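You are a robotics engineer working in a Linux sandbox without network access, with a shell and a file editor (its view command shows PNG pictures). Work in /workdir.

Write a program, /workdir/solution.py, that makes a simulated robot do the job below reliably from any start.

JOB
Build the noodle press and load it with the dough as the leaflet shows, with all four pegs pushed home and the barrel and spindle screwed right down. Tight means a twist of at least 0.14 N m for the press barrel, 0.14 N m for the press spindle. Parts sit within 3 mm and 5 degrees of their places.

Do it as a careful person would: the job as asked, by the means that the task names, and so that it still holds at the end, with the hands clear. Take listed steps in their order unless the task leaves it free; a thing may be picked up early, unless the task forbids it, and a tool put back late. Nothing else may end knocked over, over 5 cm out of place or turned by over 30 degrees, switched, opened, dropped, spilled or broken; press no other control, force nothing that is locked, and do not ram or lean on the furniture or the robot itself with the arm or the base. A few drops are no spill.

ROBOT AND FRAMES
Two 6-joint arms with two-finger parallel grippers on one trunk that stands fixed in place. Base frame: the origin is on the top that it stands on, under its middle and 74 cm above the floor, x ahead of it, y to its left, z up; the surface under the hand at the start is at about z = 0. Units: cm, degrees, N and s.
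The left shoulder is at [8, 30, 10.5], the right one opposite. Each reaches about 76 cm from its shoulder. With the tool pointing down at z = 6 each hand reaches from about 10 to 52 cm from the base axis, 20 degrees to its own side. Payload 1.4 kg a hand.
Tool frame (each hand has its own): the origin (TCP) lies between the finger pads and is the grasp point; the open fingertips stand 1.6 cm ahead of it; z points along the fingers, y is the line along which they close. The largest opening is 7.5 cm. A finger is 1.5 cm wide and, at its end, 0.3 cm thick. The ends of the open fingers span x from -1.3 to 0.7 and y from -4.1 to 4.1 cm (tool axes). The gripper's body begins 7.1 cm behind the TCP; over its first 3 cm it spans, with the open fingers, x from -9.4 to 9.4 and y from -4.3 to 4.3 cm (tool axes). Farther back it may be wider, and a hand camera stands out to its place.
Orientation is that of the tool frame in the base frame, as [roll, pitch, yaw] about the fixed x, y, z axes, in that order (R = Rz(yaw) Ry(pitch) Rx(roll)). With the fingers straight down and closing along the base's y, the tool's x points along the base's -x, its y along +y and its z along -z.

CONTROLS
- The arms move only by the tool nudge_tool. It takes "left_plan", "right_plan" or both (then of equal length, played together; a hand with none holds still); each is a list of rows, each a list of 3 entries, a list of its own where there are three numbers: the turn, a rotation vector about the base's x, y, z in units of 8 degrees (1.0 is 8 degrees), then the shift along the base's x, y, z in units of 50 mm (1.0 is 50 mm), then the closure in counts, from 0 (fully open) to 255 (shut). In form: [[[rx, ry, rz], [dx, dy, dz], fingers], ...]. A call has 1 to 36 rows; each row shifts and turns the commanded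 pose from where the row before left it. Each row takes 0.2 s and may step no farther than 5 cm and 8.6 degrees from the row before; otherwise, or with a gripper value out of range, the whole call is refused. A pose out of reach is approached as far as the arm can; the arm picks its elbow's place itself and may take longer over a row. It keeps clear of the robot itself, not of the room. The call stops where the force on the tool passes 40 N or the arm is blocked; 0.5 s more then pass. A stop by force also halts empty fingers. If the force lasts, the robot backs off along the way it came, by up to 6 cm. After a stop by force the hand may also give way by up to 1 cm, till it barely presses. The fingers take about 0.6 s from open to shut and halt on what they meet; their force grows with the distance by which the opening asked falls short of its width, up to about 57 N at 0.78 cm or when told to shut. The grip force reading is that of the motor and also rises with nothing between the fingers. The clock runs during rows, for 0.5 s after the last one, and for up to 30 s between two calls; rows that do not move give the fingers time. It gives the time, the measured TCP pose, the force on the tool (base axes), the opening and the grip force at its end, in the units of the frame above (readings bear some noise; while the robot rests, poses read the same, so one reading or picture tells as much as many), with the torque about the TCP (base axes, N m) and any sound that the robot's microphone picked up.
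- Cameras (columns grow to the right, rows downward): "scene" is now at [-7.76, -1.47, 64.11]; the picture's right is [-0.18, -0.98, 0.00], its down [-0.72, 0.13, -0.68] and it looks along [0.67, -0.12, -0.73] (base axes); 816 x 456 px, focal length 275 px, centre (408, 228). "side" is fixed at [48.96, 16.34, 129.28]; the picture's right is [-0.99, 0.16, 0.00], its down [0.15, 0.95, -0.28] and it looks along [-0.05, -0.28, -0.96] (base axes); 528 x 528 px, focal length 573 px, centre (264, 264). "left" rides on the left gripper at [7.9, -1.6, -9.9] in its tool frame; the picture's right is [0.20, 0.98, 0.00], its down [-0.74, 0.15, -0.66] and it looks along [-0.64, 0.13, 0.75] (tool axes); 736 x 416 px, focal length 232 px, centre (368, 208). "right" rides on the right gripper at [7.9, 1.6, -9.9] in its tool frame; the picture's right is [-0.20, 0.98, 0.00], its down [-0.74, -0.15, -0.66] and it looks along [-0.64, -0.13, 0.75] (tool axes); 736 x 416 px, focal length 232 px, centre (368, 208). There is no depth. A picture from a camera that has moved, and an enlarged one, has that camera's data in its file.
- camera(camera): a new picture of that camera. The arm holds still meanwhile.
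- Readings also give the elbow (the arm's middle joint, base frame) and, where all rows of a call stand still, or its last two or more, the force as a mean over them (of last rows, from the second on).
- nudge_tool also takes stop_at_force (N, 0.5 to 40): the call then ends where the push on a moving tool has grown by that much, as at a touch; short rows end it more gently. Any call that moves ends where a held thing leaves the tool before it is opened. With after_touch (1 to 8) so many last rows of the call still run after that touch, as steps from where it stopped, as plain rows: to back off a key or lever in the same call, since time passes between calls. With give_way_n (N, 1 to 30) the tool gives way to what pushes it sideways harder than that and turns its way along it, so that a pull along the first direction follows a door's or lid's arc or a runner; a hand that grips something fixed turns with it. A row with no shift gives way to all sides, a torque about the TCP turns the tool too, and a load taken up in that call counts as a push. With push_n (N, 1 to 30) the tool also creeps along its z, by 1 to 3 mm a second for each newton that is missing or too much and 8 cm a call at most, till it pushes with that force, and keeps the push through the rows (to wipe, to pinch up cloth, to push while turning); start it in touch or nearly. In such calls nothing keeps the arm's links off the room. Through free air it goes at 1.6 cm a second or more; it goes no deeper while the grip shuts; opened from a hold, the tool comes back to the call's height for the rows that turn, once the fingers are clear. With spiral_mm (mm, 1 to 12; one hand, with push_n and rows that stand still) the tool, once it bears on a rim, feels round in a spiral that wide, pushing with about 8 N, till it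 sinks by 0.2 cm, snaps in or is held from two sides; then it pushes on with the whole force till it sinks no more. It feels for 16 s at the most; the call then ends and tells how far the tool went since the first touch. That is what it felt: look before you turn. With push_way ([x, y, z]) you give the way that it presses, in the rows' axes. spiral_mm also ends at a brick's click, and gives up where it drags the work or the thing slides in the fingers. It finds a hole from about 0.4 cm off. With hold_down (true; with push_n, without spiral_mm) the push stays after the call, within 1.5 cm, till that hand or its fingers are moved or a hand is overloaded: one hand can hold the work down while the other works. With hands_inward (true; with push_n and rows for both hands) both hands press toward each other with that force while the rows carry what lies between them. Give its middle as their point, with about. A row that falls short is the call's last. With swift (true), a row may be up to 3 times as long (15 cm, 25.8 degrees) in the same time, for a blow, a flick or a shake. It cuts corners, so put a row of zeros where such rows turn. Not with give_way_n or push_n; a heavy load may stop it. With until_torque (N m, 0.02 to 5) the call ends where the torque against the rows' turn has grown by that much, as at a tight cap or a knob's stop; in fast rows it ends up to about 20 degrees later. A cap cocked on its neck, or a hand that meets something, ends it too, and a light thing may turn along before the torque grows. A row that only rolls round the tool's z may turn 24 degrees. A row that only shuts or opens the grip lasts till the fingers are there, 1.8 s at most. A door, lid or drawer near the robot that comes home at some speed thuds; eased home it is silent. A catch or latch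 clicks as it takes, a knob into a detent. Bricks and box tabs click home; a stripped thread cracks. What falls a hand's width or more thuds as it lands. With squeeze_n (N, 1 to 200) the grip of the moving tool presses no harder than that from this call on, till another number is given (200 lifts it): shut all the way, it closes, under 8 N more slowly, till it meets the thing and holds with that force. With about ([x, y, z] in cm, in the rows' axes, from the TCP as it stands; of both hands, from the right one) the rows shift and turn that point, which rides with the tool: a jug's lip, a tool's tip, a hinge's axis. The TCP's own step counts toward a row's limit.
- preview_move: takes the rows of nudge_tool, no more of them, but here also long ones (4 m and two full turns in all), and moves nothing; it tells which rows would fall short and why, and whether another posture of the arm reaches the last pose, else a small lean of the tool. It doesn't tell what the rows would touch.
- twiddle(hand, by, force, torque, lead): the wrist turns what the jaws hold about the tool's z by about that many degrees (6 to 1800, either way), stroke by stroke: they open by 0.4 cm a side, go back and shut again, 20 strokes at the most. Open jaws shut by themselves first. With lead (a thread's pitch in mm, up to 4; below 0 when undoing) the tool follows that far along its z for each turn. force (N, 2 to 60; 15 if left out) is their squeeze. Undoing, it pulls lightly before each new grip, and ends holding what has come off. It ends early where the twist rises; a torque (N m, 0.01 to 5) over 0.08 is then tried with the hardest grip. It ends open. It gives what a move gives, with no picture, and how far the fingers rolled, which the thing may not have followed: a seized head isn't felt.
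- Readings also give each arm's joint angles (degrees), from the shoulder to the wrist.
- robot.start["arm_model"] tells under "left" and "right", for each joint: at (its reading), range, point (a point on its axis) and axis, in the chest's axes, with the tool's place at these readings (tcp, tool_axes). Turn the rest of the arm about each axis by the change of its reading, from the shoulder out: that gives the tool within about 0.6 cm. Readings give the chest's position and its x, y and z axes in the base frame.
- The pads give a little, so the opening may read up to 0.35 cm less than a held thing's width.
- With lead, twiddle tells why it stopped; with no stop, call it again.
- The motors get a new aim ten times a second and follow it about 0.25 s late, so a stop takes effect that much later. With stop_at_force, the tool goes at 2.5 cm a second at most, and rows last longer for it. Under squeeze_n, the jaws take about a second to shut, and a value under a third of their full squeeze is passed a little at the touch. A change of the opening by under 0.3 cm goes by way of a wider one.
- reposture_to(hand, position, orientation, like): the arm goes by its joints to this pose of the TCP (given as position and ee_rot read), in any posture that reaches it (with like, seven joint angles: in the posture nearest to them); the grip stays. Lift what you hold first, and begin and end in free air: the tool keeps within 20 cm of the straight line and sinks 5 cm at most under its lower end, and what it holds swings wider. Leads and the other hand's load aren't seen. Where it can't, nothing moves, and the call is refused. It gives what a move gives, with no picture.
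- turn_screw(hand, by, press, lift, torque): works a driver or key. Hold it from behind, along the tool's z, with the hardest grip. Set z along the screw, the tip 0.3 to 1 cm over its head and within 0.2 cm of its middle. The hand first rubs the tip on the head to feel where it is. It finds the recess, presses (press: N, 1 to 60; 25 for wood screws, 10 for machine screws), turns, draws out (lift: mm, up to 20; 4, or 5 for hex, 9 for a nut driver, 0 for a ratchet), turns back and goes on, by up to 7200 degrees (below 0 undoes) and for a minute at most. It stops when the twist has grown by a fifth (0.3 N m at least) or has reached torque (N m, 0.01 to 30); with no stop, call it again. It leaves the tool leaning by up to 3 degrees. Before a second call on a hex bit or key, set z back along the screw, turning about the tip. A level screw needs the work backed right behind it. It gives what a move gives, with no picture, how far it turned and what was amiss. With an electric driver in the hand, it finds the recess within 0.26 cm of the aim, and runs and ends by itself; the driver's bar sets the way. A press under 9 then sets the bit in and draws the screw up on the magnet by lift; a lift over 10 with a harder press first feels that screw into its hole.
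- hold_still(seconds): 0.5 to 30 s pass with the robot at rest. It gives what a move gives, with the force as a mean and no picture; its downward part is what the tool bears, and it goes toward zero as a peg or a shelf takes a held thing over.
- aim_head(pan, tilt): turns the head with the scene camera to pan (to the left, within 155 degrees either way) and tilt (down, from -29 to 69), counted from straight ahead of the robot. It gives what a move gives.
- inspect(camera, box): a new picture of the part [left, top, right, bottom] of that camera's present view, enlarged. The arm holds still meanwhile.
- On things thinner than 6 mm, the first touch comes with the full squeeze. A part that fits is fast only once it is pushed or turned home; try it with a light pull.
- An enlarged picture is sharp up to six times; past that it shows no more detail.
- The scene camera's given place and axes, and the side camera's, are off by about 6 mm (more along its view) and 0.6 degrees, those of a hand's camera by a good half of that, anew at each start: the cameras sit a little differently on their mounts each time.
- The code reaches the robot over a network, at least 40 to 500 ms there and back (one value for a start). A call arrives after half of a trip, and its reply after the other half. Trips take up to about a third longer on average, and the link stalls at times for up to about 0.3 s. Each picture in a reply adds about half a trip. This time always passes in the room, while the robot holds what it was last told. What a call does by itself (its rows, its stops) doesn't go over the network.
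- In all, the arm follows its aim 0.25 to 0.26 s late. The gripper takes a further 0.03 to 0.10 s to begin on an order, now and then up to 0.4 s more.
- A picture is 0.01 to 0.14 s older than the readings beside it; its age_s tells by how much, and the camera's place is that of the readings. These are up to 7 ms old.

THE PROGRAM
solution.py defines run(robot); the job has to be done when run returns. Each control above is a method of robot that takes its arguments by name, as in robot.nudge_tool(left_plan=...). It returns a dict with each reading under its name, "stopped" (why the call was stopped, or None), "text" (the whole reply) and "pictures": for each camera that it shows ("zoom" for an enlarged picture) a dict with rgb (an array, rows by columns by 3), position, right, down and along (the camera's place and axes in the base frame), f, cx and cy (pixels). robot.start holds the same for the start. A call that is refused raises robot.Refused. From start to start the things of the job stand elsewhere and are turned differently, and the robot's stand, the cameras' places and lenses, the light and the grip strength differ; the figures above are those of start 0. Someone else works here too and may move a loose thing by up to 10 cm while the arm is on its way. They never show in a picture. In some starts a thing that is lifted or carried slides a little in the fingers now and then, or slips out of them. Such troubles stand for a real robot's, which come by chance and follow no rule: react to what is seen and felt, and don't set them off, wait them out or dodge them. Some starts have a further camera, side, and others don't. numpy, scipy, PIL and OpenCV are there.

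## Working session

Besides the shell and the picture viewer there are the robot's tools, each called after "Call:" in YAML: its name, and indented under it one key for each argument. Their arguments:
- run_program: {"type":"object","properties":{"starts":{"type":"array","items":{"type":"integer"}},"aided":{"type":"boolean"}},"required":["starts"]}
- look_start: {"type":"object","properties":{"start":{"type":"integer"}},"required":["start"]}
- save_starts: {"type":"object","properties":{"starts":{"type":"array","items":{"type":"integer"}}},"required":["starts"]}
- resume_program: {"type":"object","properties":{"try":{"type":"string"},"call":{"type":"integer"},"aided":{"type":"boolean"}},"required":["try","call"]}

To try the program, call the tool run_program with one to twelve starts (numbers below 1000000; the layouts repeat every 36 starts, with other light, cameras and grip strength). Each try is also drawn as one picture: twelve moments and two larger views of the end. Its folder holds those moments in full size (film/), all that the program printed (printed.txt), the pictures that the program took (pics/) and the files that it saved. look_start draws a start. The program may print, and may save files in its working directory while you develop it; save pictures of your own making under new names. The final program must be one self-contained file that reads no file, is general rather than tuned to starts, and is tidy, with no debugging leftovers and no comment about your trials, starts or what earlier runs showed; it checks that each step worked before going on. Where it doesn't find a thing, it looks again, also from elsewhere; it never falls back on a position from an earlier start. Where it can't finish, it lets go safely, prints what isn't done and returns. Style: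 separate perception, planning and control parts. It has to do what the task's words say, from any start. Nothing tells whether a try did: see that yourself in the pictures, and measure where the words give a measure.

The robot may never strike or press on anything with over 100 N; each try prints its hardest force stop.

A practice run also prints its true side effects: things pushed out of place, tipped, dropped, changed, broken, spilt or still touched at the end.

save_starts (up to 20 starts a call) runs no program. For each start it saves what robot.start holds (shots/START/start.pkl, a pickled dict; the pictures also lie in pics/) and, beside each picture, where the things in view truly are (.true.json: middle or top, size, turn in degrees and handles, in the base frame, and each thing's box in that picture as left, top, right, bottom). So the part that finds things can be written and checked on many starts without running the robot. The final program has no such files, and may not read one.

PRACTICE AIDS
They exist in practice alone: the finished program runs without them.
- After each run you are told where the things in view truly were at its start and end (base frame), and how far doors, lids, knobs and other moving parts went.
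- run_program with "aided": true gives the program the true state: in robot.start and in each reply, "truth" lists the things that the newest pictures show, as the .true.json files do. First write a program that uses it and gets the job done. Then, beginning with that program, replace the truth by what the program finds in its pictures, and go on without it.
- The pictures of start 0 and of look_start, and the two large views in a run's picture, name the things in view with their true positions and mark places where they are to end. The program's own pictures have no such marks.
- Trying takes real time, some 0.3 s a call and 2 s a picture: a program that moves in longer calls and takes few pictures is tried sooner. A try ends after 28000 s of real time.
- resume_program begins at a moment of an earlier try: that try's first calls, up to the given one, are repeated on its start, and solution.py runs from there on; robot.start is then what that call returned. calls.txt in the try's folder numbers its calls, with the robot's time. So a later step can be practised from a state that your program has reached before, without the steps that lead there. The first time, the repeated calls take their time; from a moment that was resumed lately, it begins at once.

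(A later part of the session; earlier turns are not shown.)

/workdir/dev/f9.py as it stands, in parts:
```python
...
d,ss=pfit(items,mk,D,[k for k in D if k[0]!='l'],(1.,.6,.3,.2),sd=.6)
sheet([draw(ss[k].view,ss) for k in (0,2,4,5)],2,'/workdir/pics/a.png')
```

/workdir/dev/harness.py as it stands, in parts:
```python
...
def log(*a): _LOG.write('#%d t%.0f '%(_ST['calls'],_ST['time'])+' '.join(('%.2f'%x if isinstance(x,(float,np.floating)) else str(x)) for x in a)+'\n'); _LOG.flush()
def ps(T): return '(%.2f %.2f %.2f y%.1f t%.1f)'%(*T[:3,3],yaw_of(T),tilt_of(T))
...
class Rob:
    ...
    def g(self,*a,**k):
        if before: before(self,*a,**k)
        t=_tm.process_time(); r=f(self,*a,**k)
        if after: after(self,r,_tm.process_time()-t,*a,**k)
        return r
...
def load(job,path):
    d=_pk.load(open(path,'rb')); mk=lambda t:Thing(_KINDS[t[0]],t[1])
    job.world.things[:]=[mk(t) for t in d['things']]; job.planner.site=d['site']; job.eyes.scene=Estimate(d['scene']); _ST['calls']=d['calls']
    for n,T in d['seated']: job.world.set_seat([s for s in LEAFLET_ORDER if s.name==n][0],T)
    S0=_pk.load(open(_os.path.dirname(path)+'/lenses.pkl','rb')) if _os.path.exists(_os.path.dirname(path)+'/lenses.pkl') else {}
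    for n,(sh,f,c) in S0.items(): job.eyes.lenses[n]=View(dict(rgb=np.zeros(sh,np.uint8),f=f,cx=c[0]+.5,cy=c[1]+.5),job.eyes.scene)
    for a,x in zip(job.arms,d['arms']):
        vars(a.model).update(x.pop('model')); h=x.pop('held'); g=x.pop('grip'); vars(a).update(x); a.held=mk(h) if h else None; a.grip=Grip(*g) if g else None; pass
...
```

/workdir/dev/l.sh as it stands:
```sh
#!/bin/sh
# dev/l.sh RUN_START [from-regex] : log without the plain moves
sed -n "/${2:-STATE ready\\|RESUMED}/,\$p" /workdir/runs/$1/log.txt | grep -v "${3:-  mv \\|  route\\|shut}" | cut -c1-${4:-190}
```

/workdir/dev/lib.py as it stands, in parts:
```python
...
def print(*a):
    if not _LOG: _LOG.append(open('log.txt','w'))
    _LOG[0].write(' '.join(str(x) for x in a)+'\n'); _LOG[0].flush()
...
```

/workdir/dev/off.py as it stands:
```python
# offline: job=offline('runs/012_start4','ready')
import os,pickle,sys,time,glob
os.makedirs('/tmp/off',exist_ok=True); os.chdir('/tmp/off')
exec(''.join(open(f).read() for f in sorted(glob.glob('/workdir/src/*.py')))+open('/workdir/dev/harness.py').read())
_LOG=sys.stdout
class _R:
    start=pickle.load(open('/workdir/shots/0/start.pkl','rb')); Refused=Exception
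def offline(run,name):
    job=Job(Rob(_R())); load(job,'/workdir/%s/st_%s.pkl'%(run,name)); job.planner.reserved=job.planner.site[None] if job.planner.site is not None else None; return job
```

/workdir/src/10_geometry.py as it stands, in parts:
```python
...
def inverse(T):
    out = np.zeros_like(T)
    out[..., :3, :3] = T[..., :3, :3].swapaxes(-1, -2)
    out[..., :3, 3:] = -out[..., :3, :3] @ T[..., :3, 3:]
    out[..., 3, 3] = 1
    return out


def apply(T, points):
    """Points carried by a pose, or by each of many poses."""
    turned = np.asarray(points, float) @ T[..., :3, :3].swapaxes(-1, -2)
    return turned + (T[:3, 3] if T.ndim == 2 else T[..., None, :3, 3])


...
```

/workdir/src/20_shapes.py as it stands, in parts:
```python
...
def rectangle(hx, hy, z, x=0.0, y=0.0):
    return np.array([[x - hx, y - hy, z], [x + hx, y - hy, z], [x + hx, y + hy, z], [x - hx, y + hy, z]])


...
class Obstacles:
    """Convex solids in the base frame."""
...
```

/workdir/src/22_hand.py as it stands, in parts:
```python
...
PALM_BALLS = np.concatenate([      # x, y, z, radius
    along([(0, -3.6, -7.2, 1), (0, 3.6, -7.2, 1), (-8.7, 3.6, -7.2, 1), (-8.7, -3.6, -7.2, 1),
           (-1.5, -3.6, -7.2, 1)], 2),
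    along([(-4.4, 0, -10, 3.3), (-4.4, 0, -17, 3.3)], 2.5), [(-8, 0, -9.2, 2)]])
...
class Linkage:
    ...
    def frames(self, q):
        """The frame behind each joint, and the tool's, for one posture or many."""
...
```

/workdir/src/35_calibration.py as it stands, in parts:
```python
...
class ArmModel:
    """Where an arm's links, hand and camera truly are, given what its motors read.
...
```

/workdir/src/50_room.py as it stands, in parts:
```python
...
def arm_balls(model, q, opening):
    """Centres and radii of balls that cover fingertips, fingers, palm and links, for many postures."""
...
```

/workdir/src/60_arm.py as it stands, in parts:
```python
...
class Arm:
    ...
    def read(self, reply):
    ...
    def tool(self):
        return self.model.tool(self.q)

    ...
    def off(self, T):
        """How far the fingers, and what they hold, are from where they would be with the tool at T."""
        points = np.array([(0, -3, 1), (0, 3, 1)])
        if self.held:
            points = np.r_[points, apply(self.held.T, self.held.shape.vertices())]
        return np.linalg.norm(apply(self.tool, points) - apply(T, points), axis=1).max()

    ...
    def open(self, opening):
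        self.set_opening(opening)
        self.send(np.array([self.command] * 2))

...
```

```bash
cd /workdir; dev/l.sh 029_start4 "#806" "route" 200 | head -70
```

```text
#806 t1666    shut right (200.0,) 4.18 50.00
#807 t1668    mv r free (16.45 13.20 4.79 y-99.8 t129.5) miss [0.09 0.07 0.11 | 0.1 -0.3 -0.5] F [-0.6, -0.7, -2.9] M [-0.01, -0.03, -0.01] op 4.18 
#808 t1673    mv r free (38.24 3.99 29.62 y-91.1 t129.5) miss [0.01 -0.13 -0.02 | 0.2 -0.1 0.2] F [1.6, 1.5, 1.0] M [-0.04, -0.01, -0.01] op 4.18 
#810 t1673   LOOK k0810 right True q held=0.79 HEAD [0.78, 0.86] tool [0.02 0.10 -0.35 | -0.3 0.3 0.1]  held [-0.04 0.02 0.01 | -0.3 0.2 -0.1] cpu 0.1
#811 t1676    mv r free (38.37 4.13 29.07 y-91.3 t129.0) miss [0.09 0.07 0.18 | 0.4 -0.1 0.1] F [1.5, 0.6, 0.2] M [0.02, 0.02, 0.01] op 4.18 
#812 t1679    mv shake [0.00 -0.02 0.08 | 0.1 -0.2 -0.0] off 0.11
#813 t1681    mv shake [0.04 0.03 0.04 | -0.1 -0.3 0.1] off 0.10
#814 t1684    mv shake [0.02 0.04 -0.03 | 0.1 -0.0 -0.0] off 0.07
#815 t1687    mv r CONT (38.28 4.10 27.42 y-91.7 t129.4) miss [0.01 0.04 -0.01 | 0.0 0.1 0.0] F [3.4, 1.3, 1.3] M [-0.01, 0.01, 0.03] op 4.18 
#816 t1689    mv r CONT (38.31 4.09 24.42 y-91.6 t129.3) miss [0.03 0.03 -0.03 | 0.1 0.1 0.1] F [0.7, 1.6, -0.4] M [0.0, -0.02, 0.02] op 4.18 
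#817 t1692    mv r CONT (38.31 4.12 23.69 y-91.4 t129.2) miss [0.03 0.05 0.19 | 0.2 -0.1 0.1] F [-1.1, -0.3, -2.0] M [-0.11, -0.01, 0.01] op 4.18 
#817 t1692  PUSHED beam True dist -0.10
#818 t1693    mv r CONT (38.32 4.16 23.80 y-91.7 t129.4) miss [0.04 0.09 -0.01 | 0.0 0.2 0.1] F [-0.2, -0.6, -1.9] M [-0.02, -0.01, 0.02] op 4.18 
#819 t1694    mv r CONT (38.35 4.07 23.69 y-91.7 t129.7) miss [0.08 -0.02 -0.18 | -0.4 0.3 0.1] F [0.7, -0.1, -0.5] M [0.12, 0.02, -0.04] op 4.18 
#821 t1698    mv r free (38.18 0.64 26.62 y-91.8 t129.5) miss [0.01 0.04 -0.06 | -0.1 0.3 0.2] F [-0.2, 0.2, -0.1] M [-0.02, -0.01, -0.03] op 5.18 
#822 t1698   CHECK k0822 beam q mera=0.76 sure=0.78 sure=0.76 [0.02 -0.04 0.00 | -0.2 -0.2 -0.2] (0.02 -0.04 21.40 y-0.2 t0.3)
#822 t1698 STATE s10 real 92
#822 t1698  PLAN right peg (26.32 -23.32 0.49 y88.0 t0.0) cost 3.5 grip 5 tool tilt 47 head 88 put None cpu 0.1
#823 t1703    mv r free (26.31 -25.75 6.79 y-91.9 t133.0) miss [0.05 -0.05 -0.04 | 0.1 -0.1 -0.0] F [0.2, 0.3, -1.1] M [0.02, 0.02, -0.04] op 3.38 
#825 t1703   LOOK k0825 right True q mera=0.76 sure=0.86 tool [0.10 -0.04 -0.06 | 0.0 -0.1 0.1] peg[0.03 -0.05 0.02 | -0.2 -0.1 -0.2]  cpu 0.2
#826 t1706    mv r free (26.28 -25.64 4.00 y-91.8 t132.9) miss [0.03 0.01 -0.15 | 0.3 -0.2 0.1] F [-0.1, 0.1, -0.1] M [-0.04, 0.07, 0.02] op 3.38 
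#827 t1708    mv r free (26.23 -25.55 2.36 y-92.4 t132.9) miss [-0.02 0.10 -0.12 | 0.3 0.3 0.0] F [-1.1, -0.1, -0.4] M [0.03, 0.03, -0.02] op 3.38 
#828 t1710    shut right (200.0,) 1.51 49.90
#829 t1712    mv r free (26.29 -25.61 4.97 y-92.0 t133.2) miss [0.04 0.04 0.12 | -0.0 -0.1 -0.0] F [0.2, -0.2, -0.4] M [-0.02, -0.02, 0.0] op 1.51 
#830 t1716    mv r free (38.02 -9.83 25.21 y-91.5 t132.8) miss [0.07 0.01 -0.03 | -0.1 -0.0 -0.1] F [-0.6, 1.2, -1.5] M [-0.01, -0.01, 0.0] op 1.51 
#832 t1716   LOOK k0832 right True q held=0.85 mera=0.77 sure=0.88 tool [-0.01 0.06 0.00 | 0.0 -0.0 0.1] base[-0.05 -0.02 -0.01 | -0.1 0.1 0.0] held [0.05 -0.01 0.11 | 0.2 3.6 0.1] cpu 0.2
#833 t1720    mv r free (38.03 -9.24 25.10 y-91.1 t129.1) miss [0.01 0.01 -0.09 | 0.1 0.0 0.2] F [0.6, -0.3, 1.2] M [-0.01, 0.02, 0.0] op 1.51 
#834 t1722    mv r CONT (38.04 -7.98 25.13 y-91.2 t129.2) miss [-0.02 -0.23 -0.06 | 0.0 0.0 0.1] F [-0.2, -0.8, -0.4] M [0.01, -0.01, 0.03] op 1.51 
#834 t1722  PUSHED first upper peg True dist 2.38
#835 t1723    mv r CONT (38.02 -8.03 25.14 y-91.2 t129.3) miss [-0.02 -0.05 -0.05 | -0.1 0.0 0.1] F [0.9, -0.2, 0.8] M [0.0, 0.03, -0.01] op 1.51 
#836 t1724    mv r CONT (38.02 -8.03 25.14 y-91.2 t129.3) miss [-0.02 -0.05 -0.06 | -0.1 0.0 0.1] F [0.7, -0.7, 0.6] M [-0.02, 0.0, 0.01] op 1.51 
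#838 t1728    mv r free (38.00 -12.54 25.29 y-91.9 t119.6) miss [0.04 -0.06 -0.24 | -0.4 0.2 -0.3] F [-0.3, -0.2, 0.1] M [0.01, -0.03, 0.01] op 2.59 
#840 t1728   CHECK k0840 first upper peg q mera=0.79 sure=0.77 sure=0.89 [-0.39 -0.10 0.01 | -0.3 -0.7 -1.5] (-10.54 -0.10 23.41 y-1.5 t0.7)
#840 t1728 STATE s11 real 121
#841 t1735    mv r free (33.03 -4.65 27.00 y-179.9 t105.2) miss [0.10 0.02 0.10 | -0.1 0.1 -0.1] F [0.2, 0.4, 1.0] M [-0.04, 0.01, -0.05] op 7.49 
#843 t1735   LOOK k0843 right True q mera=0.76 sure=0.78 tool [0.11 -0.05 0.05 | -0.2 -0.2 0.1] base[-0.22 0.08 -0.00 | 0.2 -0.0 -1.2]  cpu 0.1
#844 t1738    mv r free (34.70 -4.60 26.00 y178.8 t105.3) miss [0.05 -0.02 -0.24 | -0.3 0.2 0.4] F [-0.9, 0.1, 0.7] M [-0.03, 0.0, 0.02] op 7.49 
#845 t1740    mv shake [0.02 -0.07 -0.24 | -0.3 0.0 -0.3] off 0.27
#846 t1743    mv shake [0.02 -0.04 0.10 | -0.1 0.1 -0.0] off 0.11
#847 t1745    mv r free (36.86 -4.51 25.56 y176.2 t105.0) miss [0.05 0.16 -0.10 | 0.3 -0.1 0.1] F [0.3, 0.0, -0.5] M [0.0, 0.01, -0.04] op 7.49 
#848 t1747    mv shake [-0.07 -0.01 0.04 | 0.1 0.0 0.1] off 0.09
#849 t1749    mv r CONT (36.89 -4.11 25.65 y178.4 t105.1) miss [0.04 -0.03 -0.01 | -0.3 0.0 -0.2] F [-0.2, -0.6, 0.0] M [0.02, -0.01, 0.03] op 7.49 
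#850 t1755    shut right (25,) 3.10 22.40
#851 t1757    shut right (45,) 3.06 49.90
#853 t1760    mv r free (36.75 -4.63 25.67 y177.5 t105.1) miss [-0.08 0.05 0.01 | -0.1 0.0 -0.1] F [-0.1, 1.4, 0.9] M [0.03, 0.03, -0.03] op 7.49 
#854 t1762    mv r free (32.47 -4.64 27.02 y175.8 t104.8) miss [0.00 -0.15 0.19 | 0.3 -0.3 -0.3] F [0.8, -0.4, 0.2] M [0.01, 0.0, 0.01] op 7.49 
#856 t1762   CHECK k0856 first upper peg q mera=0.83 sure=0.89 sure=0.90 [-0.03 -0.08 0.00 | 0.2 0.2 -0.3] (-8.03 -0.08 23.40 y-0.3 t0.2)
#856 t1762 HOME 3.06
#856 t1762 STATE t11 real 149
#856 t1762 MISHAP Stuck no arm can take the peg and bring it to its place next_move < move_to_seat < take_for < fit_part < insist
#857 t1765    mv r free (32.39 -4.69 27.90 y173.9 t104.5) miss [-0.01 -0.05 0.14 | 0.4 -0.2 0.1] F [1.3, 0.0, -0.6] M [0.0, 0.02, -0.02] op 7.49 
#858 t1769    mv r free (29.03 -43.45 34.51 y150.4 t130.1) miss [0.05 0.16 0.02 | -0.2 -0.1 0.1] F [-0.1, 0.5, -0.9] M [0.01, -0.01, -0.03] op 7.49 
#865 t1769   REVIEW missing [] cpu 0.4
#865 t1769   FOUND [] cpu 0.0
#865 t1769 MISHAP Stuck no arm can take the peg and bring it to its place next_move < move_to_seat < take_for < fit_part < insist
#872 t1769   REVIEW missing [] cpu 0.3
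#872 t1769   FOUND [] cpu 0.0
#872 t1769 MISHAP Stuck no arm can take the peg and bring it to its place next_move < move_to_seat < take_for < fit_part < insist
#872 t1769 Traceback (most recent call last):
  File "solution.py", line 2877, in run
    job.insist(job.fit_part,seat); dump(job,'s%02d'%k); at='s%02d'%k
    ~~~~~~~~~~^^^^^^^^^^^^^^^^^^^
  File "solution.py", line 2745, in insist
    raise Stuck(str(trouble))
<run_path>.Stuck: no arm can take the peg and bring it to its place
```

```bash
cd /workdir; export OMP_NUM_THREADS=1; cat dev/r2.py; cat /tmp/t.py | head -60; python - <<'EOF'
import pickle
d=pickle.load(open('/workdir/runs/026_start14/probe.pkl','rb'))
print(len(d))
import collections,re
c=collections.Counter(re.sub(r'[-\d.]+','#',x[2])[:400] for x in d)
for k,v in c.most_common(8): print(v,k)
print([x[2] for x in d if 'short' in x[2]][:2])
EOF
```

```text
def run(robot):
    job=Job(Rob(robot)); job.fold_arms(); L,R=job.arms
    rnd=np.random.default_rng(1); out=[]
    def rows(P,f):
        st=step_between(P[:-1],P[1:]); return [[(s[:3]/(8*RAD)).tolist(),(s[3:]/5).tolist(),f] for s in st]
    foot=Shape().block((2.4,-40,0),(9.6,-20,0.3)).lathe([(3.8,0,0),(3.8,12,0)],shift(6,-30,0)); ob=Obstacles([(foot,ORIGIN)]); Obstacles.FAR=12
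    m=R.model; m.state[:]=0; n=0; t0=_tm.time()
    while n<700 and _tm.time()-t0<420:
        N=3000
        r=rnd.uniform(7,17,N); a=rnd.uniform(-125,125,N)*RAD; op=rnd.choice([0.,3.3,7.5],p=[.2,.65,.15])
        T=shift(np.c_[6+r*np.cos(a),-30+r*np.sin(a),np.zeros(N)])@rot_z(rnd.uniform(-180,180,N))@rot_x(rnd.uniform(-30,30,N))@rot_y(180-rnd.uniform(-30,45,N))@shift(0,0,-1.5)
        T[:,2,3]+=0.3+op/2*abs(T[:,2,1])
        out_dir=unit(np.c_[np.cos(a),np.sin(a),rnd.uniform(0.2,1.5,N)])
        TT=shift(np.linspace(7,0,15)[None,:,None]*out_dir[:,None])@T[:,None]
        q=R.linkage.solve(TT)
        lim=np.nan_to_num(np.minimum(q-Linkage.LOW,Linkage.HIGH-q).min(-1),nan=-9).min(1)
        ok=np.flatnonzero((lim>1)&(np.nan_to_num(abs(np.diff(q,axis=1)),nan=99).max((1,2))<9))
        for k in ok[:40]:
            G=arm_balls(m,q[k],op); g=np.min([ob.gap(*b) for b in G[:3]],0)
            if not -0.5<g[-1]<3.5 or g[0]<3 or min((c[-1,:,2]-rr).min() for c,rr in G)<0.1: continue
            q1=np.r_[q[k,0,0],0,100,70,90,0]
            qs=np.r_[np.linspace(R.q,q1,7)[1:],np.linspace(q1,q[k,0],15)[1:-1],q[k]]
            n+=1
            try: t=robot.preview_move(right_plan=rows(np.r_[R.command[None],R.linkage.tool(qs)],int(255*(1-op/7.5))))['text']
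            except robot.Refused as e: t='REF '+str(e)
            out.append((qs,op,t))
    _pk.dump(out,open('probe.pkl','wb')); print(n)
exec(open('/workdir/dev/off.py').read())
import collections
o=pickle.load(open('/workdir/runs/026_start14/probe.pkl','rb'))
m=ArmModel('right'); m.state[:]=0; Obstacles.FAR=12
plate=Obstacles([(Shape().block((2.4,-40,0),(9.6,-20,0.3)),ORIGIN)]); cyl=Obstacles([(Shape().lathe([(3.8,0,0),(3.8,12,0)],shift(6,-30,0)),ORIGIN)]); pole=Obstacles([(CAMERA_POLE,ORIGIN)])
good=[];bad=[]
for qs,op,t in o:
    r=re.search(r'\(row (\d+):.*?short by ([\d.]+) cm',t)
    f=int(r[1]) if r else 35
    good+=[(q,op) for q in qs[max(f-4,0):f-1]]
    if r: bad.append((qs[f-1],op,float(r[2]),f))
def feat(q,op):
    G=arm_balls(m,q,op); n=len(PALM_BALLS); palm=(G[2][0][:,:n],G[2][1][:n]); cam=(G[2][0][:,n:],G[2][1][n:])
    ua=len(LINK_BALLS[1]); U=(G[3][0][:,:ua],G[3][1][:ua]); wr=(G[3][0][:,-4:],G[3][1][-4:])
    F=[ob.gap(*g) for ob in (plate,cyl,pole) for g in (G[0],G[1],palm,cam,wr)]
    for c,r in (G[1],palm,cam): F.append((np.linalg.norm(c[:,:,None]-U[0][:,None],axis=-1)-np.reshape(r,(-1,1))-U[1]).min((1,2)))
    return np.array(F).T
Fg=feat(np.array([g[0] for g in good]),np.array([g[1] for g in good])); Fb=feat(np.array([g[0] for g in bad]),np.array([g[1] for g in bad]))
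names=[a+'-'+b for a in ('plate','cyl','pole') for b in ('tip','fing','palm','cam','wrist')]+['ua-fing','ua-palm','ua-cam']
for k,n in enumerate(names): print('%-12s'%n,np.percentile(Fg[:,k],[0,1,5]).round(1))
lim=np.percentile(Fg,0,axis=0)
print(collections.Counter(b[3] for b in bad))
ex=(Fb-lim).min(1); print(np.percentile(ex,[5,25,50,75,90,95,99]).round(1)); print(collections.Counter(names[k] for k in (Fb-lim).argmin(1)))
for k in np.argsort(-ex)[:25]: print(bad[k][0].round(),bad[k][1:],names[(Fb-lim)[k].argmin()],ex[k].round(1),ps(m.tool(bad[k][0])))
pickle.dump((good,bad),open('/tmp/gb.pkl','wb'))
708
138 every row is in reach
36 right hand would fall short: row #, #, #, #, #, #, #, #, #, #, #, #, #, #, #, #, #, #, #, #, #, #, #, #, #, #, #, #, # (row #: the arm would meet the robot's body; short by # cm and # degrees; no clear posture reaches the last pose from here)
30 right hand would fall short: row #, # (row #: the arm would meet the robot's body; short by # cm and # degrees; no clear posture reaches the last pose from here; it does with the tool turned by [#, #, #] degrees about the base axes)
29 right hand would fall short: row #, #, #, #, #, #, #, #, #, #, #, #, #, #, #, #, #, #, #, #, #, #, #, #, #, #, #, #, # (row #: the arm would meet the robot's body; short by # cm and # degrees; no clear posture reaches the last pose from here; it does with the tool turned by [#, #, #] degrees about the base axes)
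29 right hand would fall short: row #, #, # (row #: the arm would meet the robot's body; short by # cm and # degrees; no clear posture reaches the last pose from here; it does with the tool turned by [#, #, #] degrees about the base axes)
27 right hand would fall short: row #, #, #, #, #, #, #, #, #, #, #, #, #, # (row #: the arm would meet the robot's body; short by # cm and # degrees; no clear posture reaches the last pose from here)
27 right hand would fall short: row # (row #: the arm would meet the robot's body; short by # cm and # degrees; no clear posture reaches the last pose from here; it does with the tool turned by [#, #, #] degrees about the base axes)
26 right hand would fall short: row #, #, #, #, #, #, #, #, #, #, #, #, # (row #: the arm would meet the robot's body; short by # cm and # degrees; no clear posture reaches the last pose from here)
["right hand would fall short: row 6, 7, 8, 9, 10, 11, 12, 13, 14, 15, 16, 17, 18, 19, 20, 21, 22, 23, 24, 25, 26, 27, 28, 29, 30, 31, 32, 33, 34 (row 6: the arm would meet the robot's body; short by 4.3 cm and 9.0 degrees; no clear posture reaches the last pose from here; it does with the tool turned by [-6.0, 14.0, 1.0] degrees about the base axes)", "right hand would fall short: row 23, 24, 25, 26, 27, 28, 29, 30, 31, 32, 33, 34 (row 23: the arm would meet the robot's body; short by 0.7 cm and 0.0 degrees; no clear posture reaches the last pose from here)"]
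```

```bash
cd /workdir; export OMP_NUM_THREADS=1; cat > /tmp/t2.py <<'EOF'
exec(open('/workdir/dev/off.py').read())
import collections
from scipy.optimize import minimize
good,bad=pickle.load(open('/tmp/gb.pkl','rb'))
m=ArmModel('right'); m.state[:]=0; Obstacles.FAR=12
print(len(good),len(bad),collections.Counter(b[3] for b in bad))
bad=[b for b in bad if b[3]>20]
Q=np.array([g[0] for g in good]+[b[0] for b in bad]); OP=np.array([g[1] for g in good]+[b[1] for b in bad]); Y=np.r_[np.zeros(len(good)),np.ones(len(bad))]>0
G=arm_balls(m,Q,OP); n=len(PALM_BALLS)
T=m.tool(Q)
# lowest-radius stats
def rz(P): return np.hypot(P[...,0]-6,P[...,1]+30),P[...,2]
# picture: for good samples draw all hand points in foot frame slices; 
im=np.full((3*420,4*420,3),255,np.uint8)
pts=np.concatenate([G[0][0],G[1][0]],1)
zs=[0,1,2,3,4,5,6,7,8,10,12,15,20]
for k in range(12):
    o=np.array([k%4*420+210,k//4*420+210])
    for r in (5,10,15): cv2.circle(im,tuple(map(int,o)),r*12,(200,200,200))
    cv2.rectangle(im,(int(o[0]-120),int(o[1]-43)),(int(o[0]+120),int(o[1]+43)),(0,0,255))
    P=pts[~Y].reshape(-1,3); P=P[(P[:,2]>=zs[k])&(P[:,2]<zs[k+1])]
    for p in P:
        u=(o+np.array([-(p[1]+30),-(p[0]-6)])*12).astype(int)
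        if abs(u-o).max()<208: im[u[1],u[0]]=(0,120,0); im[u[1]+1,u[0]]=(0,120,0)
    cv2.putText(im,'z %d-%d'%(zs[k],zs[k+1]),tuple(map(int,o-200+[0,10])),0,.6,(0,0,0))
cv2.imwrite('/workdir/pics/a.png',im)
EOF
python /tmp/t2.py
```

```text
2124 570 Counter({6: 74, 29: 38, 27: 35, 28: 35, 33: 34, 32: 33, 5: 32, 26: 31, 31: 30, 25: 30, 34: 28, 21: 27, 22: 27, 30: 27, 23: 25, 20: 25, 24: 24, 8: 3, 9: 3, 7: 3, 14: 1, 16: 1, 11: 1, 17: 1, 19: 1, 10: 1})
```

View /workdir/pics/a.png

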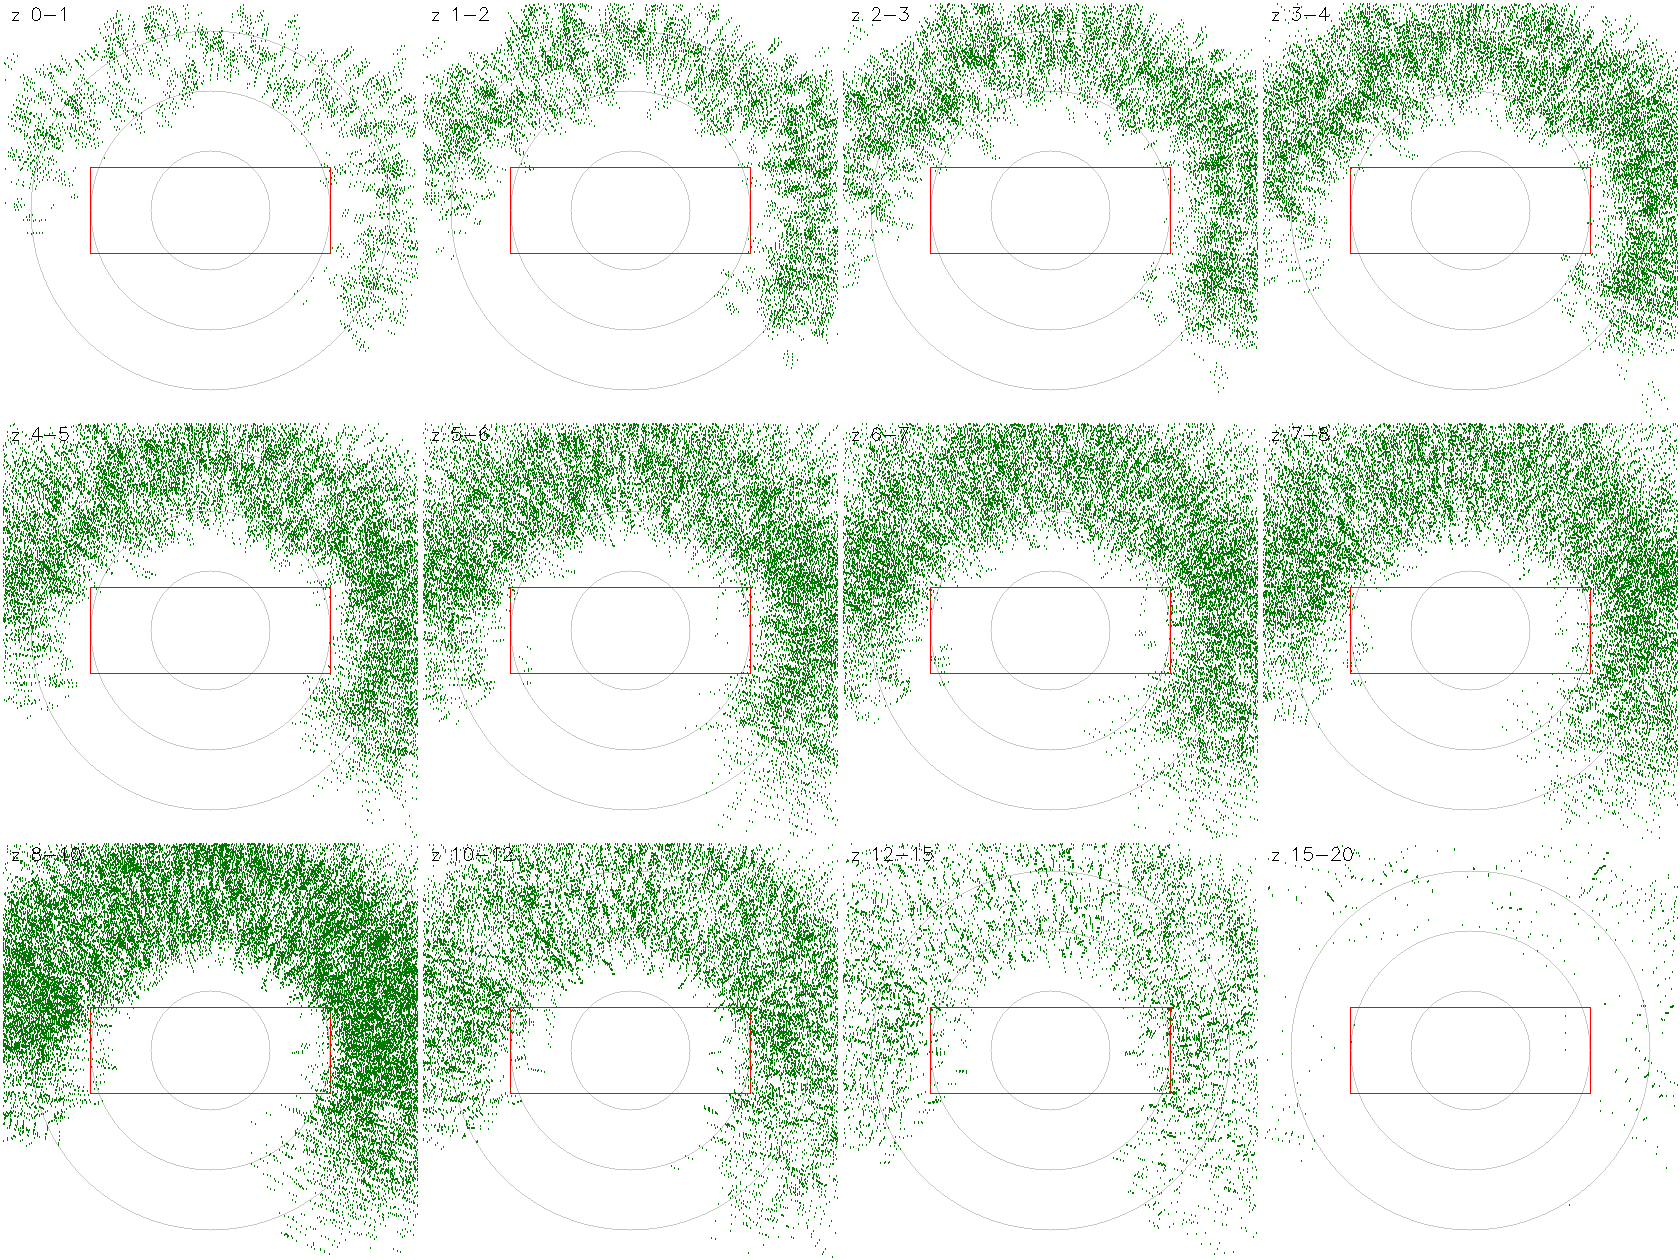

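```bash
cd /workdir; export OMP_NUM_THREADS=1; cat > /tmp/t2.py <<'EOF'
exec(open('/workdir/dev/off.py').read())
import collections
good,bad=pickle.load(open('/tmp/gb.pkl','rb'))
m=ArmModel('right'); m.state[:]=0
bad=[b for b in bad if b[3]>21]
good=[g for g in good if m.tool(g[0])[2,3]<14]
Q=np.array([g[0] for g in good]+[b[0] for b in bad]); OP=np.array([g[1] for g in good]+[b[1] for b in bad]); Y=np.r_[np.zeros(len(good)),np.ones(len(bad))]>0
print(len(good),len(bad))
Fr=m.frames(Q); T=Fr[6]
# candidate: pairs (point in tool frame, point in link k frame); greedy cover of bad by distance thresholds
tp=np.array(list(itertools.product(np.arange(-11,11.1,1.5),np.arange(-5,5.1,2.5),np.arange(-24,2,1.5))))
W=apply(T,tp)   # n x P x 3
cands={}
for z in np.arange(0,16,2.): cands['axis z%.0f'%z]=np.tile([6,-30,z],(len(Q),1))
for z in np.arange(0,27,3.): 
  for x in (-2,0,2): cands['ua %.0f %.0f'%(x,z)]=apply(Fr[1],[[x,0,z]])[:,0]
for z in np.arange(0,25,4.): cands['fa %.0f'%z]=apply(Fr[2],[[-6,0,z]])[:,0]
D={k:np.linalg.norm(W-c[:,None],axis=-1).astype(np.float32) for k,c in cands.items()}
D['axis']=np.hypot(W[...,0]-6,W[...,1]+30)
left=Y.copy()
for it in range(10):
    best=(0,)
    for k,d in D.items():
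        th=np.percentile(d[~Y],0.15,axis=0); sc=(d[left]<th+0.25).sum(0)
        j=sc.argmax()
        if sc[j]>best[0]: best=(sc[j],k,j,th[j])
    if best[0]==0: break
    s,k,j,th=best; left&=~(D[k][:,j]<th+0.25); print(s,k,tp[j],round(th,1),'left',left.sum())
for i in np.flatnonzero(left)[:15]: print(Q[i].round(),OP[i],ps(T[i]))
EOF
python /tmp/t2.py
```

```text
1788 397
197 fa 24 [ -5.    0.  -16.5] 7.6 left 200
104 fa 24 [ -3.5   0.  -15. ] 9.0 left 96
60 ua 2 24 [ -3.5   0.  -24. ] 21.3 left 36
12 fa 24 [ -3.5   0.  -21. ] 3.1 left 24
8 ua 0 24 [ -3.5  -2.5 -24. ] 21.0 left 16
6 ua 2 24 [ -5.   0. -24.] 21.9 left 10
4 ua 0 24 [ -3.5   2.5 -24. ] 20.9 left 6
2 ua 2 0 [10.  0. -9.] 2.2 left 4
1 ua 2 24 [ -3.5  -2.5 -24. ] 19.6 left 3
1 ua 2 24 [ -3.5   2.5 -24. ] 19.6 left 2
[-99. -24. 147.  49.  90. -56.] 3.3 (-0.05 -44.77 1.96 y137.6 t173.1)
[-111.  -28.  149.   49.   84.  -53.] 3.3 (-1.03 -43.86 2.09 y123.1 t167.9)
```

```bash
cd /workdir; export OMP_NUM_THREADS=1; cat > /tmp/t2.py <<'EOF'
exec(open('/workdir/dev/off.py').read())
good,bad=pickle.load(open('/tmp/gb.pkl','rb'))
m=ArmModel('right'); m.state[:]=0
Q=np.array([g[0] for g in good]+[b[0] for b in bad]); Y=np.r_[np.zeros(len(good)),np.ones(len(bad))]>0
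im=np.full((800,1500,3),255,np.uint8)
for k,(a,b) in enumerate([(2,3),(3,4),(3,5),(1,2),(1,3),(4,5)]):
    o=np.array([k%3*500+20,k//3*400+20]); lo,hi=Q[:,[a,b]].min(0),Q[:,[a,b]].max(0)
    for q,y in zip(Q,Y):
        u=o+(q[[a,b]]-lo)/(hi-lo)*[460,350]; cv2.circle(im,(int(u[0]),int(u[1])),2 if y else 1,(0,0,255) if y else (0,150,0),-1)
    cv2.putText(im,'x q%d %.0f..%.0f  y(down) q%d %.0f..%.0f'%(a+1,lo[0],hi[0],b+1,lo[1],hi[1]),tuple(map(int,o+[0,-5])),0,.5,(0,0,0))
cv2.imwrite('/workdir/pics/a.png',im)
EOF
python /tmp/t2.py
```

```text
(no output)
```

View /workdir/pics/a.png

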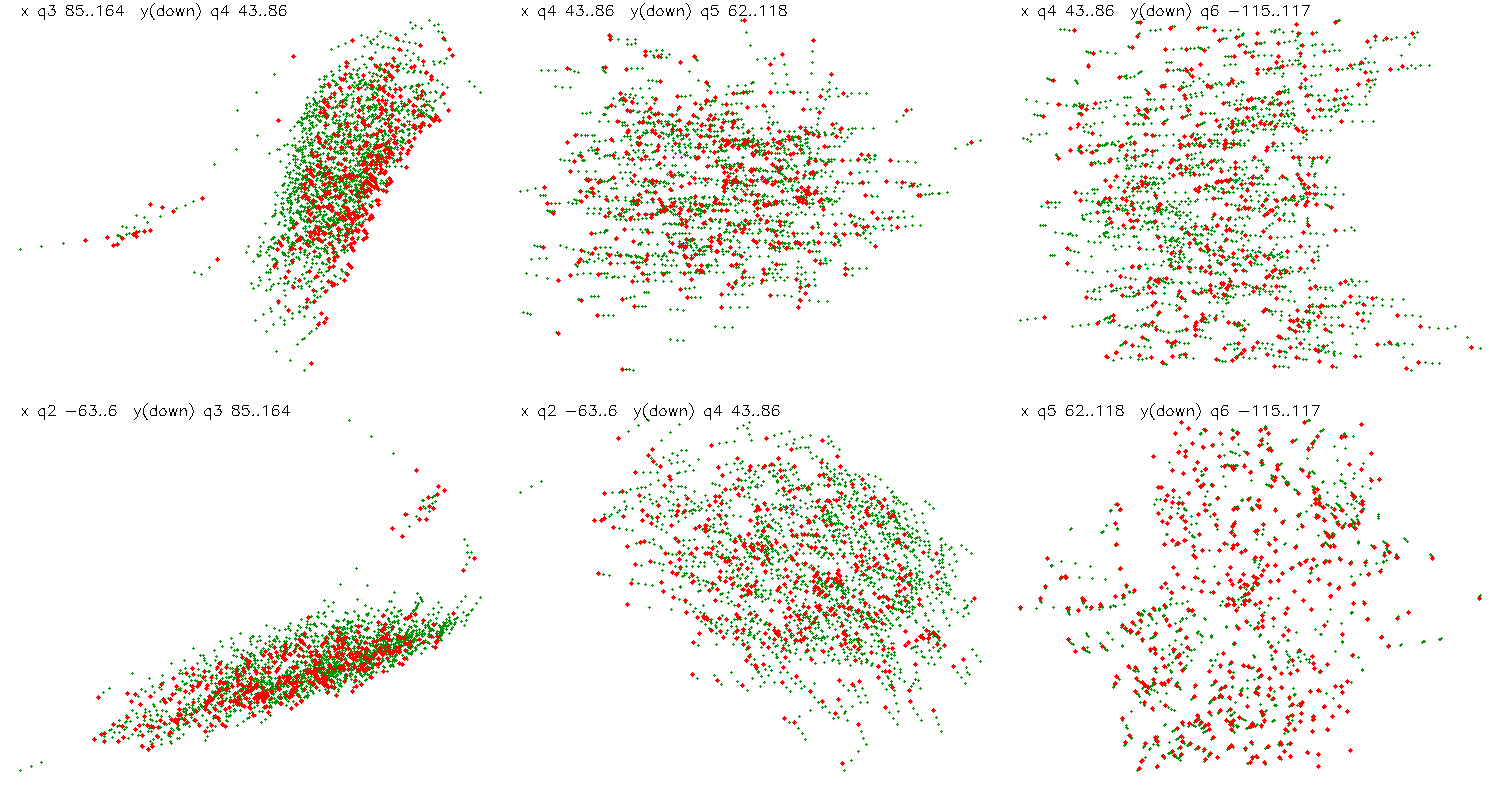

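```bash
cd /workdir; export OMP_NUM_THREADS=1; cat > /tmp/t2.py <<'EOF'
exec(open('/workdir/dev/off.py').read())
good,bad=pickle.load(open('/tmp/gb.pkl','rb'))
m=ArmModel('right'); m.state[:]=0
bad=[b for b in bad if b[3]>21]
good=[g for g in good if m.tool(g[0])[2,3]<14]
Q=np.array([g[0] for g in good]+[b[0] for b in bad]); OP=np.array([g[1] for g in good]+[b[1] for b in bad]); Y=np.r_[np.zeros(len(good)),np.ones(len(bad))]>0
print(len(good),len(bad))
Fr=m.frames(Q); T=Fr[6]
tp=np.array(list(itertools.product(np.arange(-11,11.1,1.),np.arange(-5,5.1,1.25),np.arange(-14,2,1.))))
W=apply(T,tp).astype(np.float32)
cands={}
for z in np.arange(0,16,2.):
  for x in (-2,0,2): cands['axis x%.0f z%.0f'%(x,z)]=apply(Fr[0],[[x,0,z-10.5]])[:,0]
for z in np.arange(3,19,3.): cands['ua %.0f'%z]=apply(Fr[1],[[0,0,z]])[:,0]
D={k:np.linalg.norm(W-c[:,None].astype(np.float32),axis=-1) for k,c in cands.items()}
D['axis']=np.hypot(W[...,0]-6,W[...,1]+30)
left=Y.copy()
TH={k:np.sort(d[~Y],axis=0)[1] for k,d in D.items()}
for it in range(14):
    best=(0,)
    for k,d in D.items():
        th=TH[k]; sc=(d[left]<th).sum(0)
        j=sc.argmax()
        if sc[j]>best[0]: best=(sc[j],k,j,th[j])
    if best[0]==0: break
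    s,k,j,th=best; left&=~(D[k][:,j]<th); print(s,k,tp[j],round(th,1),'left',left.sum())
for i in np.flatnonzero(left)[:15]: print(Q[i].round(),OP[i],ps(T[i]))
EOF
python /tmp/t2.py
```

```text
1788 397
28 ua 6 [  9.    2.5 -13. ] 5.7 left 369
21 axis x-2 z10 [11.   2.5 -6. ] 6.0 left 348
21 axis x0 z10 [-1. -5. -7.] 8.2 left 327
16 axis x2 z10 [ 0.  5. -6.] 6.0 left 311
15 axis x0 z10 [11.    1.25 -9.  ] 5.4 left 296
14 axis x2 z10 [-7. -5. -6.] 6.2 left 282
13 axis x2 z8 [ 0. -5. -4.] 5.7 left 269
12 axis x-2 z10 [ 11.    2.5 -10. ] 7.4 left 257
8 ua 3 [-8.  5. -9.] 8.0 left 249
7 axis x2 z10 [-3.  5. -7.] 6.1 left 242
6 axis x-2 z0 [ 10.     1.25 -10.  ] 13.5 left 236
6 axis x0 z8 [10.  -2.5 -5. ] 2.7 left 230
5 axis x-2 z0 [  6.    2.5 -11. ] 15.0 left 225
5 axis x2 z0 [0.  2.5 1. ] 7.3 left 220
[-73. -40. 147.  62.  82.  36.] 3.3 (13.83 -39.49 5.67 y71.1 t166.5)
[ 48. -37. 145.  62.  86.  67.] 3.3 (11.30 -16.47 6.07 y160.9 t169.7)
[-53. -16. 142.  63.  95. -72.] 3.3 (9.73 -44.09 3.42 y-159.9 t170.9)
[-120.  -50.  157.   52.   97.  105.] 3.3 (-0.50 -45.38 3.41 y-47.2 t158.4)
[ 83. -16. 133.  71.  91. -62.] 3.3 (11.89 -16.83 6.74 y-35.1 t171.7)
[ 51. -21. 145.  61.  79. -70.] 3.3 (14.68 -20.77 2.19 y-60.2 t167.9)
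[-56. -45. 154.  53.  93. -77.] 3.3 (10.20 -45.48 4.19 y-159.2 t161.0)
[-57. -29. 147.  59. 103. -65.] 3.3 (6.93 -45.22 4.70 y-172.7 t166.7)
[ 85. -12. 136.  81.  90.  88.] 3.3 (2.57 -19.67 5.79 y176.5 t155.2)
[-120.  -37.  146.   63.  100.   47.] 3.3 (0.52 -40.25 4.83 y12.3 t167.6)
[-115.   -9.  132.   70.   87.   63.] 3.3 (4.44 -44.74 5.42 y0.5 t165.4)
[-68. -22. 144.  57.  87.  39.] 3.3 (14.26 -40.29 3.03 y73.1 t176.9)
[-68. -29. 146.  57.  89.  47.] 3.3 (14.06 -40.89 3.58 y64.4 t174.8)
[ 86. -25. 148.  49. 101. -46.] 3.3 (13.34 -15.32 2.98 y-49.4 t166.0)
[-70. -20. 139.  69.  96.  85.] 3.3 (12.88 -41.66 4.38 y26.2 t169.5)
```

```bash
cd /workdir; export OMP_NUM_THREADS=1; cat > /tmp/t2.py <<'EOF'
exec(open('/workdir/dev/off.py').read())
from scipy.optimize import minimize
good,bad=pickle.load(open('/tmp/gb.pkl','rb'))
m=ArmModel('right'); m.state[:]=0
bad=[b for b in bad if b[3]>21]
good=[g for g in good if m.tool(g[0])[2,3]<14]
Q=np.array([g[0] for g in good]+[b[0] for b in bad]); OP=np.array([g[1] for g in good]+[b[1] for b in bad]); Y=np.r_[np.zeros(len(good)),np.ones(len(bad))]>0
Fr=m.frames(Q); T=Fr[6]
G=arm_balls(m,Q,OP); n=len(PALM_BALLS)
groups=dict(tip=(G[0][0],0.),fing=(G[1][0],0.),palm=(G[2][0][:,:n],G[2][1][:n]),cam=(G[2][0][:,n:],G[2][1][n:]))
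L0={k:(np.einsum('nij,npj->npi',inverse(Fr[0])[:,:3,:3],c)+inverse(Fr[0])[:,None,:3,3],r) for k,(c,r) in groups.items()}
L1={k:(np.einsum('nij,npj->npi',inverse(Fr[1])[:,:3,:3],c)+inverse(Fr[1])[:,None,:3,3],r) for k,(c,r) in groups.items()}
def box(P,c,h): 
    d=abs(P-c)-h; return np.linalg.norm(np.maximum(d,0),axis=-1)+np.minimum(d.max(-1),0)
def feats(p):
    out=[]
    for i,k in enumerate(groups):
        P,r=L0[k]; P1,_=L1[k]; mg=[0,0,p[0],p[1]][i]
        a=(np.hypot(np.hypot(P[...,0],P[...,1]),np.maximum(P[...,2]-p[2],0))-r).min(1)-p[3]-mg
        b=(box(P,[p[4],p[5],p[6]],abs(p[7:10]))-r).min(1)-p[10]-mg
        c=(box(P1,[p[11],0,13],[abs(p[12]),abs(p[13]),13])-r).min(1)-p[14]-mg
        out+=[a,b,c]
    return np.array(out).T
w=np.where(Y,2.,1.)
def loss(p):
    g=feats(p).min(1); return (w*np.log(1e-2+1/(1+np.exp(np.clip(np.where(Y,g,-g)/0.15,-40,40))))).sum()*-1
p=np.array([0,0,-6,6, 2,0,0,0.5,2,0.5,5, 0,0.5,0.5,4.])
for it in range(3):
    r=minimize(loss,p,method='Powell',options=dict(maxfev=500)); p=r.x
    F=feats(p); g=F.min(1); print(r.fun,p.round(1)); print(' good',np.percentile(g[~Y],[0,1,5,20,50]).round(1),'bad',np.percentile(g[Y],[5,25,50,75,90,97,100]).round(1),np.bincount(F[Y].argmin(1),minlength=12),flush=True)
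for i in np.argsort(-g*Y)[:12]: print(Q[i].round(),OP[i],ps(T[i]),g[i].round(1),F[i].argmin())
np.save('/tmp/p.npy',p)
EOF
timeout 500 python /tmp/t2.py
```

```text
2132.5615626487197 [ 0.8 -1.6 -6.8  3.3  1.5 -0.4 -0.   0.4  1.   1.6  5.   1.2  0.5  0.8  4. ]
 good [-2.2 -0.9 -0.3  0.3  1.3] bad [-0.9 -0.3  0.1  1.6  2.7  3.3  6.4] [  0   0   0   0  10  23   0  36 213   0  41  74]
2090.723551642735 [ 1.1 -1.6 -6.8  3.3  1.  -0.6  2.4 -0.3  1.1  2.   5.   1.1  0.5  1.1  3.9]
 good [-3.1 -0.9 -0.3  0.3  1.3] bad [-0.9 -0.3  0.1  1.5  2.7  3.3  6.4] [  0   0   0   0   0  25   0  12 246   0  34  80]
2069.486504456694 [ 1.3 -1.3 -6.8  3.3  0.4 -0.7  1.6 -0.4  0.9  2.4  5.   0.8  0.5  0.5  4. ]
 good [-2.9 -0.9 -0.3  0.3  1.3] bad [-0.9 -0.3  0.1  1.5  2.7  3.4  6.5] [  0   0   0   0   0  22   0   7 254   0  38  76]
[ 89.   4. 119.  73.  95.  24.] 3.3 (5.77 -12.58 6.50 y-115.2 t164.0) 6.5 11
[ 74.  -2. 130.  70.  80. -65.] 0.0 (11.06 -16.16 3.91 y-43.1 t159.6) 4.3 8
[-86.  -5. 135.  65.  82. -79.] 3.3 (4.97 -45.00 2.21 y171.1 t162.4) 4.0 8
[ 75. -12. 131.  71.  96.  74.] 3.3 (7.54 -14.79 5.82 y-178.1 t167.6) 4.0 8
[-89.   2. 129.  74.  74. -59.] 3.3 (7.36 -43.37 4.07 y147.2 t151.0) 4.0 8
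[ 86.  -8. 131.  74.  87.  68.] 3.3 (1.88 -16.08 6.15 y-163.7 t162.6) 3.7 8
[-72.  -8. 132.  73.  88. -82.] 7.5 (6.94 -45.09 5.13 y-170.0 t163.5) 3.6 5
[ 87. -15. 135.  70.  87. -84.] 0.0 (10.17 -15.23 5.29 y-8.9 t170.1) 3.5 8
[-115.   -9.  132.   70.   87.   63.] 3.3 (4.44 -44.74 5.42 y0.5 t165.4) 3.5 8
[ 79.  -9. 130.  75.  84. -72.] 0.0 (11.12 -16.98 5.91 y-29.6 t162.7) 3.4 8
[ 70. -22. 147.  52.  84.  81.] 7.5 (5.63 -12.84 2.36 y169.8 t173.0) 3.4 8
[ 82.  -5. 130.  71. 101.  62.] 7.5 (7.28 -15.36 4.78 y-157.9 t161.1) 3.4 5
```

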